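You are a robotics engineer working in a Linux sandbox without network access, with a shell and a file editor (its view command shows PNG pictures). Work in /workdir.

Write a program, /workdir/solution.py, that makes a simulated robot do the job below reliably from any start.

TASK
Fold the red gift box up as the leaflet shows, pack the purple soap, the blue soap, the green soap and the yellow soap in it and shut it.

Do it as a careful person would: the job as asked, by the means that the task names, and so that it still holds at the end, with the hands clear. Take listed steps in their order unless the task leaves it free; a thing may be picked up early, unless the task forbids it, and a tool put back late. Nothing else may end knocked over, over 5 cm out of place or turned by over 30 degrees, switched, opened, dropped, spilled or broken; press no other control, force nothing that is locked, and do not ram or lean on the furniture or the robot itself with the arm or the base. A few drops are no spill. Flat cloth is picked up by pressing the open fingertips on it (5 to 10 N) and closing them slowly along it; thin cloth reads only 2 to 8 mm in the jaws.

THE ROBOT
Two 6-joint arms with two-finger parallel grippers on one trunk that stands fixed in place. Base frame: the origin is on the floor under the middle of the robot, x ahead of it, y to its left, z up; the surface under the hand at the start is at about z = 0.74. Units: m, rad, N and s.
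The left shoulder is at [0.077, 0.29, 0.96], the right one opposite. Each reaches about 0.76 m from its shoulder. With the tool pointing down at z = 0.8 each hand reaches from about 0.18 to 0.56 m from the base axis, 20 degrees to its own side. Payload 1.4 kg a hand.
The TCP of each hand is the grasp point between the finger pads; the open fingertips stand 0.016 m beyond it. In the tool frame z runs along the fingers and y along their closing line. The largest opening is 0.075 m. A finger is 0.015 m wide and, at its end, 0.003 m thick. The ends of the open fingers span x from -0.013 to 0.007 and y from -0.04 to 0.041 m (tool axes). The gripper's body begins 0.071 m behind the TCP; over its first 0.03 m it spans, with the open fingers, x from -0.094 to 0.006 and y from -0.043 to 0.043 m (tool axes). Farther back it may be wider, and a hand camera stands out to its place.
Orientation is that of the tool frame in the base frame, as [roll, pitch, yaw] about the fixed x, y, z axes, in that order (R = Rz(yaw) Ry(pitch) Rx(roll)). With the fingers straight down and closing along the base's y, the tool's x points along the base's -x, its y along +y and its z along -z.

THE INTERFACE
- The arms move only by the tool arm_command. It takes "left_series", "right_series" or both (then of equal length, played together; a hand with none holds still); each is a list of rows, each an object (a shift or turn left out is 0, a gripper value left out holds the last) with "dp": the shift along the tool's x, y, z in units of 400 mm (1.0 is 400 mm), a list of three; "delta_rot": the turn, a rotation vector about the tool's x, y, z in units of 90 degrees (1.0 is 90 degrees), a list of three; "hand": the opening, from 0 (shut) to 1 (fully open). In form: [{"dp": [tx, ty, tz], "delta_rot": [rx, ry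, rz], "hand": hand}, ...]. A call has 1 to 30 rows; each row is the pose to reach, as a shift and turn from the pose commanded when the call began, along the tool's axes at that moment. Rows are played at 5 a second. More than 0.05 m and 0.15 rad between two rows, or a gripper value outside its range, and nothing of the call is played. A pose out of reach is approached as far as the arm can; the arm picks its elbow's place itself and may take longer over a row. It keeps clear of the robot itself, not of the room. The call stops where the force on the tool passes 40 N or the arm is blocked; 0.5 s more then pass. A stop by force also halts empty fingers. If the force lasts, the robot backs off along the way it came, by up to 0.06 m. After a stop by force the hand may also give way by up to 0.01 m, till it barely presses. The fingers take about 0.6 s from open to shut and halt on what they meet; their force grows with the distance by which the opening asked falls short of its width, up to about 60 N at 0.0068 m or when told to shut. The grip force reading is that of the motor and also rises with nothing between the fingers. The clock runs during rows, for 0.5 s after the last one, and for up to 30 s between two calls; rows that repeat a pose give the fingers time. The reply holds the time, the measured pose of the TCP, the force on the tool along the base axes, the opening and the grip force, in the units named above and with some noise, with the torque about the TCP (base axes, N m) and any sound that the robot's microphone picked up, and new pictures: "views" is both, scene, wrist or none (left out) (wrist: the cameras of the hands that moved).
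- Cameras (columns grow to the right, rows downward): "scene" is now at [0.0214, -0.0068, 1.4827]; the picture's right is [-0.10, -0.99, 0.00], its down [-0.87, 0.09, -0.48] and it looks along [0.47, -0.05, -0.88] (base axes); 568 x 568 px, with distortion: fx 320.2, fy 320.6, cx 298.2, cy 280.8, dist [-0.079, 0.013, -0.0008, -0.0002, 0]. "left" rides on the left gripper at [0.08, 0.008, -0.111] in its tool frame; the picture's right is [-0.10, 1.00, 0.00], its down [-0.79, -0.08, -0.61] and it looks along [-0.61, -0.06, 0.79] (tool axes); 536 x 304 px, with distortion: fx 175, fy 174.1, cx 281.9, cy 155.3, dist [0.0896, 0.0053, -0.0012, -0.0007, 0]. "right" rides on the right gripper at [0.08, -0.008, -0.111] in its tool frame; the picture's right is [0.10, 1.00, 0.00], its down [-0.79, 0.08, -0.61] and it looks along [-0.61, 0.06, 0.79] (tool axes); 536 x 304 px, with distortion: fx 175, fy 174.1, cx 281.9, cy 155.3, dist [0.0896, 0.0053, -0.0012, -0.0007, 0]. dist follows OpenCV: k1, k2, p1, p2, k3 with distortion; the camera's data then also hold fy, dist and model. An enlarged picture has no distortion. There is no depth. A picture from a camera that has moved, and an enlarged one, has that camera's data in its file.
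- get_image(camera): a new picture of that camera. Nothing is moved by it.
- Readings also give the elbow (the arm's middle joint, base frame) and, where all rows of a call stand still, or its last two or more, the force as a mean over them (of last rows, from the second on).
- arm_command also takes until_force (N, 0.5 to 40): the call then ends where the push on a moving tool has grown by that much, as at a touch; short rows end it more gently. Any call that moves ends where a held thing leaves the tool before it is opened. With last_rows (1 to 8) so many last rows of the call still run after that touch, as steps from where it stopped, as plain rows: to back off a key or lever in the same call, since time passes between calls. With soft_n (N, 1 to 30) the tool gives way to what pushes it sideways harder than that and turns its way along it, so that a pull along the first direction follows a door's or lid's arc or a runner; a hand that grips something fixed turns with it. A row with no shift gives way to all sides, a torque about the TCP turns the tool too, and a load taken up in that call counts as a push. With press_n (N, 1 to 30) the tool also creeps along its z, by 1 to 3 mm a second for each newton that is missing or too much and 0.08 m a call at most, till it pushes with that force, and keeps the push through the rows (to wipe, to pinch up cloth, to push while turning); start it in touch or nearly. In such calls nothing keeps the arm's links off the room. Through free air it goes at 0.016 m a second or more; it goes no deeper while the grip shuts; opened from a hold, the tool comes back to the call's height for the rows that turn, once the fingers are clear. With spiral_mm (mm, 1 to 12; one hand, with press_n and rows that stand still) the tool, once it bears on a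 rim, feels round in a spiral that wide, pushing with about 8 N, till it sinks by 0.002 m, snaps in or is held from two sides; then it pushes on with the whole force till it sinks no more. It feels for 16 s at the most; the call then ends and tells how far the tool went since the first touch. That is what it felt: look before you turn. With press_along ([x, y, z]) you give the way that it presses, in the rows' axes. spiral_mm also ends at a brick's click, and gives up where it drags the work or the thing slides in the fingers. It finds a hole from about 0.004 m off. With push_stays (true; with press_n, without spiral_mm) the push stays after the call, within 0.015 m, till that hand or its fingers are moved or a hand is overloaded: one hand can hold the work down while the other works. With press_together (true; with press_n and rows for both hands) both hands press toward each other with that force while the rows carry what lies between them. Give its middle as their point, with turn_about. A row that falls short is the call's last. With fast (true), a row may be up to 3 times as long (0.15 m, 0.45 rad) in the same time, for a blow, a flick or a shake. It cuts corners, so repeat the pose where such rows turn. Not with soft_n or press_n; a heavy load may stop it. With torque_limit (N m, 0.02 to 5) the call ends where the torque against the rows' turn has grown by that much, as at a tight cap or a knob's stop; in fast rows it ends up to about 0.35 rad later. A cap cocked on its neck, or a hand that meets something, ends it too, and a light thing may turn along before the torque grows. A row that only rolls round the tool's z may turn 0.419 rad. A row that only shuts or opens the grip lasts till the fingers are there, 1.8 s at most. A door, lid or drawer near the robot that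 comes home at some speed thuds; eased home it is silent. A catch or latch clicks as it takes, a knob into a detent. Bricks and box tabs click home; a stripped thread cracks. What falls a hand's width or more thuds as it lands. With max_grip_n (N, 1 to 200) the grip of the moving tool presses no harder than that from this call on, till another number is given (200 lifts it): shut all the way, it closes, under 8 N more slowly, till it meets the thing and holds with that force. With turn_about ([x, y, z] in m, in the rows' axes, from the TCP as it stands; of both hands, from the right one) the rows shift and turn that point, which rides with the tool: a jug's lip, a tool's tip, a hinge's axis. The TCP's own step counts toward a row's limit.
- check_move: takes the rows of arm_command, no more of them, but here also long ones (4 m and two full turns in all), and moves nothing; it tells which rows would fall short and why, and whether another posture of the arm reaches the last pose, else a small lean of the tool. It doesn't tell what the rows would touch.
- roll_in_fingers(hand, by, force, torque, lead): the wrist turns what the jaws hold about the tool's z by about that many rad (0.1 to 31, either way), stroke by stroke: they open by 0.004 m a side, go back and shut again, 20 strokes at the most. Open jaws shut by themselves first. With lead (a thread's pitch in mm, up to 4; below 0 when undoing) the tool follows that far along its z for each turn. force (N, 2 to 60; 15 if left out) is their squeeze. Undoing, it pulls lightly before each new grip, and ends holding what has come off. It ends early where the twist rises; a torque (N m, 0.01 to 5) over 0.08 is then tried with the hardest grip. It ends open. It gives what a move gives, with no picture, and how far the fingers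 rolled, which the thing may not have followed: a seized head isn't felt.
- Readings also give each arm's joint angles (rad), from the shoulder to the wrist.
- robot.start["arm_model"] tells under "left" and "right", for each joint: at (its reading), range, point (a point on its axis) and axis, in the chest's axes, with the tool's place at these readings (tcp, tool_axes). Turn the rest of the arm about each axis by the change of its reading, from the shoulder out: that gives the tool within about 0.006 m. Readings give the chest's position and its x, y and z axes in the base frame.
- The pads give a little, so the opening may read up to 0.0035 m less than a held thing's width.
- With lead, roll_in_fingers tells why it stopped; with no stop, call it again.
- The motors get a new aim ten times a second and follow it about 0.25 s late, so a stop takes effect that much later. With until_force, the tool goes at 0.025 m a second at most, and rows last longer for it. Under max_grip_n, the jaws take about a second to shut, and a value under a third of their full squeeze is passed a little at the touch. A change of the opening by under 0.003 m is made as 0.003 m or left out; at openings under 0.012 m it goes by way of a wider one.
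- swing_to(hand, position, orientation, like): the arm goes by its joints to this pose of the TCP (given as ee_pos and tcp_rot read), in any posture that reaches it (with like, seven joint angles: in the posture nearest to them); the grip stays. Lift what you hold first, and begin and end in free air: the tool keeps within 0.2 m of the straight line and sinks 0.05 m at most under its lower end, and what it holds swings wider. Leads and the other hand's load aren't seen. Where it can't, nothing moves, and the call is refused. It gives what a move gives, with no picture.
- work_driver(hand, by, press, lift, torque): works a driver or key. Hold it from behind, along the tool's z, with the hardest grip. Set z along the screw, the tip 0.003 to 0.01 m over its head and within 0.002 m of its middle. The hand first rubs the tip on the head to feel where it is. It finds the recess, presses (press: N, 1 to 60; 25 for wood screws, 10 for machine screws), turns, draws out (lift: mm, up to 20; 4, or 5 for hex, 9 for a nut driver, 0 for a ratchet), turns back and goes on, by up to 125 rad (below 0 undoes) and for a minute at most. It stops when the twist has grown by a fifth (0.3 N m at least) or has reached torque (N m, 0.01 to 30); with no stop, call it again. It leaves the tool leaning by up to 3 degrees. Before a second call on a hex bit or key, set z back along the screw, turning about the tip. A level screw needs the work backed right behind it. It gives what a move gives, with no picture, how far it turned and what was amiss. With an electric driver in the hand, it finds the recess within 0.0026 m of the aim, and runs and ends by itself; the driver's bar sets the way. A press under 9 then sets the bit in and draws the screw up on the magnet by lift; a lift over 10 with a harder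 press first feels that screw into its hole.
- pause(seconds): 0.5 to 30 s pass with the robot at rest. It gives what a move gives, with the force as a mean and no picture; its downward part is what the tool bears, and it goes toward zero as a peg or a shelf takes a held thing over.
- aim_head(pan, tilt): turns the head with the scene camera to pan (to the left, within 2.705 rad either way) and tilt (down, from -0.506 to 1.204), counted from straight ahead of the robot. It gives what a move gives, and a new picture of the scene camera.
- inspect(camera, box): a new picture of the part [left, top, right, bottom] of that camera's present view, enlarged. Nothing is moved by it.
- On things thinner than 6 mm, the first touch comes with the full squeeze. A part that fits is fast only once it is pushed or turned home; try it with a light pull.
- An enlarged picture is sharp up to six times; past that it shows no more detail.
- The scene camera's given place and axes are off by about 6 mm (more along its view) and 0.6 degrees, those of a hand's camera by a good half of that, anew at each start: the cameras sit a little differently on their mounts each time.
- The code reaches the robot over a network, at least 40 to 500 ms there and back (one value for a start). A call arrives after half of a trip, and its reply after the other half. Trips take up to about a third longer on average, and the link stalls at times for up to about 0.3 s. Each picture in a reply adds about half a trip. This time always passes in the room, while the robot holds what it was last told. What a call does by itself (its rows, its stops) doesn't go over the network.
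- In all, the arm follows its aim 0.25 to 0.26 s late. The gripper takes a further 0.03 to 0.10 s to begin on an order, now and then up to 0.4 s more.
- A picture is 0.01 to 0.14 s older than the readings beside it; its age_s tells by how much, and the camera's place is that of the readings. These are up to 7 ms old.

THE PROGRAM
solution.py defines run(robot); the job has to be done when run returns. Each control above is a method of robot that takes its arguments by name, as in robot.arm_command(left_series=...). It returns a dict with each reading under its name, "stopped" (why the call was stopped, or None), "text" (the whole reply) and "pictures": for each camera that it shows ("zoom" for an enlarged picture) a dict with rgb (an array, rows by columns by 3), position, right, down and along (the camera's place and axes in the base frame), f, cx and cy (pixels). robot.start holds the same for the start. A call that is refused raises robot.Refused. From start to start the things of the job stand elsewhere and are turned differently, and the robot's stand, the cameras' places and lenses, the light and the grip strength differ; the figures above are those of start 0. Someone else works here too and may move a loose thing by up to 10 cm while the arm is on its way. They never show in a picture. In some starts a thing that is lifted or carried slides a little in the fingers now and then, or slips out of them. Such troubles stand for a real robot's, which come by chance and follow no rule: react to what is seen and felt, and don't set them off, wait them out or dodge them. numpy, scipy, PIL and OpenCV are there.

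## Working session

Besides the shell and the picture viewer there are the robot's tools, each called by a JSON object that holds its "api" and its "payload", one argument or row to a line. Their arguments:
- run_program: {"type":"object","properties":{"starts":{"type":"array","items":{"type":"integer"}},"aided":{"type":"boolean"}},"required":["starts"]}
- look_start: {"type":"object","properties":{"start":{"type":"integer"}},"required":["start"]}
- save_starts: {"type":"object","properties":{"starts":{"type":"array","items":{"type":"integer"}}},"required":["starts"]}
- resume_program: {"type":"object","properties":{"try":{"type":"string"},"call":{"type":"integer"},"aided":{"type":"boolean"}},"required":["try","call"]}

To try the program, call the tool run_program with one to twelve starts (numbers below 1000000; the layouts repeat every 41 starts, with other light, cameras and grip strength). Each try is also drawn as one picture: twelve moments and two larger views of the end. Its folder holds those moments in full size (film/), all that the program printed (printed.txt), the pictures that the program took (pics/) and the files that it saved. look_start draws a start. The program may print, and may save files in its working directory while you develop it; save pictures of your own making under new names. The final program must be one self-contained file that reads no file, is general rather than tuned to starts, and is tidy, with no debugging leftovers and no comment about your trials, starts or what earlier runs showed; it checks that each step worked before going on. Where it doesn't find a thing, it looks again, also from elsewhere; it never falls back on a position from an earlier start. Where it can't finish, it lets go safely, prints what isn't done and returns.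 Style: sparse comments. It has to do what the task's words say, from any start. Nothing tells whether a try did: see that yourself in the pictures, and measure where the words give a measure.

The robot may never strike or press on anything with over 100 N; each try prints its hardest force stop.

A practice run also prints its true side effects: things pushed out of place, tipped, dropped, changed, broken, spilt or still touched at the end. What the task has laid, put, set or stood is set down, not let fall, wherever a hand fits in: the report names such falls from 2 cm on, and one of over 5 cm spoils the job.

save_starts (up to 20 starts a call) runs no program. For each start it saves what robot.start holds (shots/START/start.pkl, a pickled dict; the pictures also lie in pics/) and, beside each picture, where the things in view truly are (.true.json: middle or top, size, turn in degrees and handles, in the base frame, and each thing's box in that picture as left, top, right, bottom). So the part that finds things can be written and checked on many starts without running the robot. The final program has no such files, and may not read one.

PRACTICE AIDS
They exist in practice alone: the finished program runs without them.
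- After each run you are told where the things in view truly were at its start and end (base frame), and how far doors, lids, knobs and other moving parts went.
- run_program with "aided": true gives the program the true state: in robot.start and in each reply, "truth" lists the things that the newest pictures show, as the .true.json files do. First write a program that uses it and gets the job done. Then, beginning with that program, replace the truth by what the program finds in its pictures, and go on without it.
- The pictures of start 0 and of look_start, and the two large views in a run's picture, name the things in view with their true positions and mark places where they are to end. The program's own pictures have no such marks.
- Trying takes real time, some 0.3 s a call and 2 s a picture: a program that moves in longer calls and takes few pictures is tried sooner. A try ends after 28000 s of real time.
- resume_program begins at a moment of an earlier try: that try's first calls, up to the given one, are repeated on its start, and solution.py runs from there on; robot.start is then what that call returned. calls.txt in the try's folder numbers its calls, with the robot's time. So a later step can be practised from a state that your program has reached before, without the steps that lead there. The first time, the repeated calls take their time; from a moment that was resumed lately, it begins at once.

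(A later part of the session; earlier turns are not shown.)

```bash
cd /workdir; ls; wc -l src/*.py dev/x0.py; cat mk.sh
```

```text
__pycache__
dev
mk.sh
pics
runs
shots
solution.py
src
start0
   81 src/a_math.py
  129 src/b_arm.py
   79 src/c_box.py
   87 src/d_room.py
   50 src/e_camera.py
  196 src/f_see.py
  122 src/g_rig.py
   69 dev/x0.py
  813 total
#!/bin/bash
# mk.sh NAME [state.pkl]
cd /workdir; { cat src/[a-w]_*.py; if [ -n "$2" ]; then echo "STATE='$(base64 -w0 $2)'"; else echo "STATE=None"; fi; cat dev/x0.py; [ -f dev/x1.py ] && cat dev/x1.py; cat dev/$1.py; } > solution.py; python -m py_compile solution.py
```

```bash
cd /workdir; cat src/a_math.py src/b_arm.py src/c_box.py
```

```text
import cv2
import numpy as np
from scipy.ndimage import map_coordinates
from scipy.optimize import least_squares
from scipy.spatial.transform import Rotation

MM, DEG = 0.001, np.pi / 180
EX, EY, UP = np.eye(3)
TABLE = 0.74


class Failed(Exception):
    pass


def unit(v):
    v = np.asarray(v, float)
    return v / np.linalg.norm(v, axis=-1, keepdims=True)


def dot(a, b):
    return (a * b).sum(-1)


def turn(w):
    return Rotation.from_rotvec(w).as_matrix()


def rotvec(R):
    return Rotation.from_matrix(R[..., :3, :3]).as_rotvec()


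def pose(p=(0, 0, 0), R=np.eye(3)):
    p, R = np.asarray(p, float), np.asarray(R, float)
    T = np.zeros(np.broadcast_shapes(p.shape[:-1], R.shape[:-2]) + (4, 4))
    T[..., :3, :3], T[..., :3, 3], T[..., 3, 3] = R, p, 1
    return T


def inv(T):
    R = np.swapaxes(T[..., :3, :3], -1, -2)
    return pose(-(R @ T[..., :3, 3:])[..., 0], R)


def apply(T, P):
    return np.asarray(P, float) @ T[:3, :3].T + T[:3, 3]


def shifted(T, d):
    return pose(T[..., :3, 3] + d, T[..., :3, :3])


def backed(T, d):
    return shifted(T, -d * T[..., :3, 2])


def frame(z, x):
    z = unit(z)
    x = unit(x - z * dot(np.asarray(x, float), z)[..., None])
    return np.stack([x, np.cross(z, x), z + 0 * x], -1)


def gap(A, B):
    """Shift and turn (world axes) that lead from A to B."""
    return np.r_[B[:3, 3] - A[:3, 3], rotvec(B[:3, :3] @ A[:3, :3].T)]


def nudged(T, d):
    return pose(T[:3, 3] + d[:3], turn(d[3:]) @ T[:3, :3])


def between(A, B, step=0.04, swing=0.13):
    d = gap(A, B)
    n = max(1, int(np.ceil(max(np.linalg.norm(d[:3]) / step, np.linalg.norm(d[3:]) / swing))))
    return [nudged(A, d * i / n) for i in range(1, n + 1)]


def wrap(a, period=2 * np.pi):
    return (a + period / 2) % period - period / 2


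# A hand's pose is that of the point between its fingertips.
SIDE = {"left": 1.0, "right": -1.0}
OTHER = {"left": "right", "right": "left"}
TIP = pose([-0.003, 0, 0.016])
WRIST = np.array([-0.0408, 0, -0.1824])
LOW = np.array([-2.583, -1.536, 0.035, -1.536, 0.035, -2.059])
HIGH = np.array([3.019, 2.059, 3.054, 1.536, 3.107, 2.059])
UPPER, FORE, NECK, KINK, JAWS = 0.264, 0.2522, 0.074, 0.2402, 0.075

# Spheres (x, y, z, radius) that fill a finger and the rest of the hand.
FINGER = MM * np.array([
    [5, 1.5, -2, 2], [-5, 1.5, -2, 2], [5, 3, -15, 3], [-6, 3, -15, 3], [-18, 3, -15, 3], [3, 6, -30, 6],
    [-14, 5, -30, 5], [-31, 5, -30, 5], [0, 11, -48, 9], [-25, 10, -48, 9], [-48, 8, -48, 8],
    [-2, 16, -66, 11], [-30, 16, -66, 11], [-58, 14, -66, 11], [-80, 12, -75, 11]])
PALM = MM * np.array([[x, y, -100, 18] for x in (-6, -41, -76) for y in (-28, 0, 28)]
                     + [[-41, 0, -135, 36], [83, 0, -127, 17], [55, 0, -135, 8], [28, 0, -140, 8]])
LINK_RADII = MM * np.array([30, 36, 44, 38, 38, 40, 42, 48, 44, 44, 44, 60])
N_FINGERS = 2 * len(FINGER)
N_HAND = N_FINGERS + len(PALM)
RADII = np.r_[FINGER[:, 3], FINGER[:, 3], PALM[:, 3], LINK_RADII]


def links(hand, q):
    """The hand's pose and the places of shoulder, elbow, fourth joint and wrist."""
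    s = SIDE[hand]
    q = np.asarray(q, float)
    a, b, c, d, e, f = (q[..., i, None] for i in range(6))
    out = np.cos(a) * EX - s * np.sin(a) * EY
    across = np.cross(UP, out)

    def bent(angle):
        return out * np.sin(angle) + UP * np.cos(angle)

    shoulder = [0.06, 0.3 * s, 0.96] + 0.02 * out
    elbow = shoulder + UPPER * bent(b)
    fourth = elbow + FORE * bent(b + c - KINK)
    u = bent(b + c + d)
    wrist = fourth + NECK * u
    z = u * np.sin(e) - s * across * np.cos(e)
    x = np.cross(across, u)
    x = x * np.cos(f) - s * np.cross(z, x) * np.sin(f)
    R = np.stack([x, np.cross(z, x), z], -1)
    return pose(wrist - R @ WRIST, R), shoulder, elbow, fourth, wrist


def joints(hand, T):
    """Joint angles for a pose, and how far (rad) they stay from their limits."""
    s = SIDE[hand]
    R = T[..., :3, :3]
    d = T[..., :3, 3] + R @ WRIST - [0.06, 0.3 * s, 0.96]
    out = unit(d * [1, 1, 0])
    across, x, z = np.cross(UP, out), R[..., 0], R[..., 2]
    pitch = np.arctan2(dot(z, out), z[..., 2]) % (2 * np.pi)
    u = out * np.sin(pitch)[..., None] + UP * np.cos(pitch)[..., None]
    x0 = np.cross(across, u)
    e = d - NECK * u - 0.02 * out
    reach = np.linalg.norm(e, axis=-1)
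    bend = np.arccos(np.clip((reach ** 2 - UPPER ** 2 - FORE ** 2) / (2 * UPPER * FORE), -1, 1))
    second = np.arctan2(dot(e, out), e[..., 2]) - np.arctan2(FORE * np.sin(bend), UPPER + FORE * np.cos(bend))
    q = np.stack([-s * np.arctan2(out[..., 1], out[..., 0]), second, bend + KINK, pitch - second - bend - KINK,
                  np.pi / 2 + s * np.arcsin(np.clip(dot(z, across), -1, 1)),
                  -s * np.arctan2(dot(np.cross(x0, x), z), dot(x0, x))], -1)
    room = np.minimum(q - LOW, HIGH - q - [0, 0, 0, 0, 0.2, 0]).min(-1)
    return q, np.minimum(np.minimum(room, q[..., 4] - 0.25), (UPPER + FORE - reach) * 8)


def spheres(hand, q, opening):
    T, shoulder, elbow, fourth, wrist = links(hand, q)
    finger = FINGER[:, :3] + [0, opening / 2, 0]
    P = np.r_[finger, finger * [1, -1, 1], PALM[:, :3]] @ np.swapaxes(T[..., :3, :3], -1, -2) + T[..., None, :3, 3]
    arm = [wrist, (wrist + fourth) / 2]
    arm += [fourth + (elbow - fourth) * t for t in (0, 0.2, 0.4, 0.6, 0.8)]
    arm += [elbow + (shoulder - elbow) * t for t in (0, 0.25, 0.5, 0.75, 1)]
    return np.concatenate([P, np.stack(arm, -2)], -2)


class Arm:
    """Where an arm truly is for its readings; learnt from what its camera sees."""
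    SPREAD = np.r_[0.02, 0.02, 0.02, 0.05, 0.04, 0.04, [0.003] * 3, [0.007] * 3, 0.008, 0.008, 0.003]

    def __init__(self, hand, start):
        self.hand = hand
        self.errors = np.zeros(len(self.SPREAD))
        self.mount = inv(self.read(start)) @ camera_pose(start["pictures"][hand])
        self.views = []

    def read(self, reply):
        R = Rotation.from_euler("xyz", reply[self.hand + "_tcp_rot"]).as_matrix()
        return pose(reply[self.hand + "_ee_pos"], R) @ TIP

    def slack(self, q, errors):
        pitch = q[..., 1:4].sum(-1, keepdims=True)
        return errors[:6] + np.sin(pitch) * [0, 0, 0.003, 0.012, 0, 0]

    def true(self, T, errors=None):
        errors = self.errors if errors is None else errors
        q = joints(self.hand, T)[0]
        off = T[..., :3, 3] - links(self.hand, q)[0][..., :3, 3]
        return shifted(links(self.hand, q + self.slack(q, errors))[0], errors[12:15] + off)

    def solve(self, T):
        q, room = joints(self.hand, shifted(T, -self.errors[12:15]))
        asked = q - self.slack(q, self.errors)
        return q, np.minimum(room, np.minimum(asked - LOW, HIGH - asked).min(-1))

    def order(self, T):
        q = self.solve(T)[0]
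        return links(self.hand, q - self.slack(q, self.errors))[0]

    def at(self, q):
        return shifted(links(self.hand, q)[0], self.errors[12:15])

    def camera(self, T, errors=None):
        errors = self.errors if errors is None else errors
        return self.true(T, errors) @ nudged(self.mount, errors[6:12])

    def learn(self, reading, seen):
        self.views.append((reading, seen))
        readings, seen = (np.array(v) for v in zip(*self.views))
        tip = inv(self.mount)

        def misfit(errors):
            A, B = self.camera(readings, errors) @ tip, seen @ tip
            turned = rotvec(A[:, :3, :3] @ np.swapaxes(B[:, :3, :3], 1, 2))
            return np.r_[(A - B)[:, :3, 3].ravel() / 0.0013, turned.ravel() / 0.005, errors / self.SPREAD]

        self.errors = least_squares(misfit, self.errors, loss="soft_l1", f_scale=2, x_scale=self.SPREAD).x


# The blank in mm: x to its right side, y to the lid. Each panel has a parent, the middle of its crease,
# the way from there to its free edge, and an outline.
def mirrored(half):
    return half + [(-x, y) for x, y in half[::-1]]


PANELS = {
    "base": (None, (0, 0), (1, 0), mirrored([(91.5, -86.5), (91.5, 86.5)])),
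    "front": ("base", (0, -86.5), (0, -1), mirrored([(91.5, -86.5), (91.5, -134.6)])),
    "rim": ("front", (0, -134.6), (0, -1), mirrored([(88.5, -134.6), (88.5, -141.4)])),
    "inner": ("rim", (0, -141.4), (0, -1),
              mirrored([(88.5, -141.4), (85.5, -186), (68, -186), (66, -189), (34, -189), (32, -186)])),
    "back": ("base", (0, 86.5), (0, 1), mirrored([(91.5, 86.5), (91.5, 134.5)])),
    "lid": ("back", (0, 134.5), (0, 1), mirrored([(87, 134.5), (87, 297.7)])),
    "flap": ("lid", (0, 297.7), (0, 1), mirrored([(82, 297.7), (71, 336.5)]))}
for _mark, _s in (("+", 1), ("-", -1)):
    for _name, _parent, _crease, _way, _outline in (
            ("side", "base", (91.5, 0), (1, 0), [(91.5, -83.2), (139.7, -83.2), (139.7, 83.2), (91.5, 83.2)]),
            ("front ear", "side" + _mark, (116, -83.2), (0, -1),
             [(94.5, -83.2), (94.5, -141.7), (129, -141.7), (138, -123), (138, -83.2)]),
            ("back ear", "side" + _mark, (116, 83.2), (0, 1),
             [(94.5, 83.2), (94.5, 137.3), (128, 137.3), (138, 119), (138, 83.2)]),
            ("wing", "lid", (87, 216), (1, 0),
             [(87, 141), (96, 146), (106, 153), (116, 166), (127, 184), (127, 276), (87, 290)])):
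        PANELS[_name + _mark] = (_parent, (_s * _crease[0], _crease[1]), (_s * _way[0], _way[1]),
                                 [(_s * x, y) for x, y in _outline])
HALF_CARD = 1.5 * MM
FLAT, OUTLINE, EXTENT = {}, {}, {}
for _name, (_parent, _crease, _way, _outline) in PANELS.items():
    FLAT[_name] = pose(MM * np.r_[_crease, 0], frame(UP, np.r_[_way, 0.0]))
    _P = apply(inv(FLAT[_name]), MM * np.c_[_outline, np.zeros(len(_outline))])
    OUTLINE[_name] = _P if np.cross(_P, np.roll(_P, -1, 0))[:, 2].sum() > 0 else _P[::-1]
    EXTENT[_name] = pose((_P.max(0) + _P.min(0)) / 2), (_P.max(0) - _P.min(0)) / 2 + HALF_CARD * UP
CREASES = [name for name in PANELS if name != "base"]
JOINT = {name: inv(FLAT[PANELS[name][0]]) @ FLAT[name] for name in CREASES}


def hinge(degrees):
    c, s = np.cos(degrees * DEG), np.sin(degrees * DEG)
    return np.array([[c, 0, -s, 0], [0, 1, 0, 0], [s, 0, c, 0], [0, 0, 0, 1]])


def lying(x, y, yaw):
    return pose([x, y, TABLE + HALF_CARD], turn([0, 0, yaw]))


class Box:
    """The base's pose and each crease's angle in degrees."""

    def __init__(self, T, angles=None):
        self.T = T
        self.angles = dict(angles or dict.fromkeys(CREASES, 0.0))

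    def but(self, angles=(), T=None):
        return Box(self.T if T is None else T, {**self.angles, **dict(angles)})

    def frames(self):
        F = {"base": self.T}
        for name in CREASES:
            F[name] = F[PANELS[name][0]] @ JOINT[name] @ hinge(self.angles[name])
        return F

    def point(self, x, y, z):
        return apply(self.T, MM * np.array([x, y, z - 1.5]))

    def way(self, x, y, z):
        return self.T[:3, :3] @ unit([x, y, z])

    def blocks(self, without=()):
        return [(F @ EXTENT[name][0], EXTENT[name][1]) for name, F in self.frames().items() if name not in without]

    def corners(self):
        return np.concatenate([apply(F, OUTLINE[name]) for name, F in self.frames().items()])

    @property
    def yaw(self):
        return np.arctan2(self.T[1, 0], self.T[0, 0])
```

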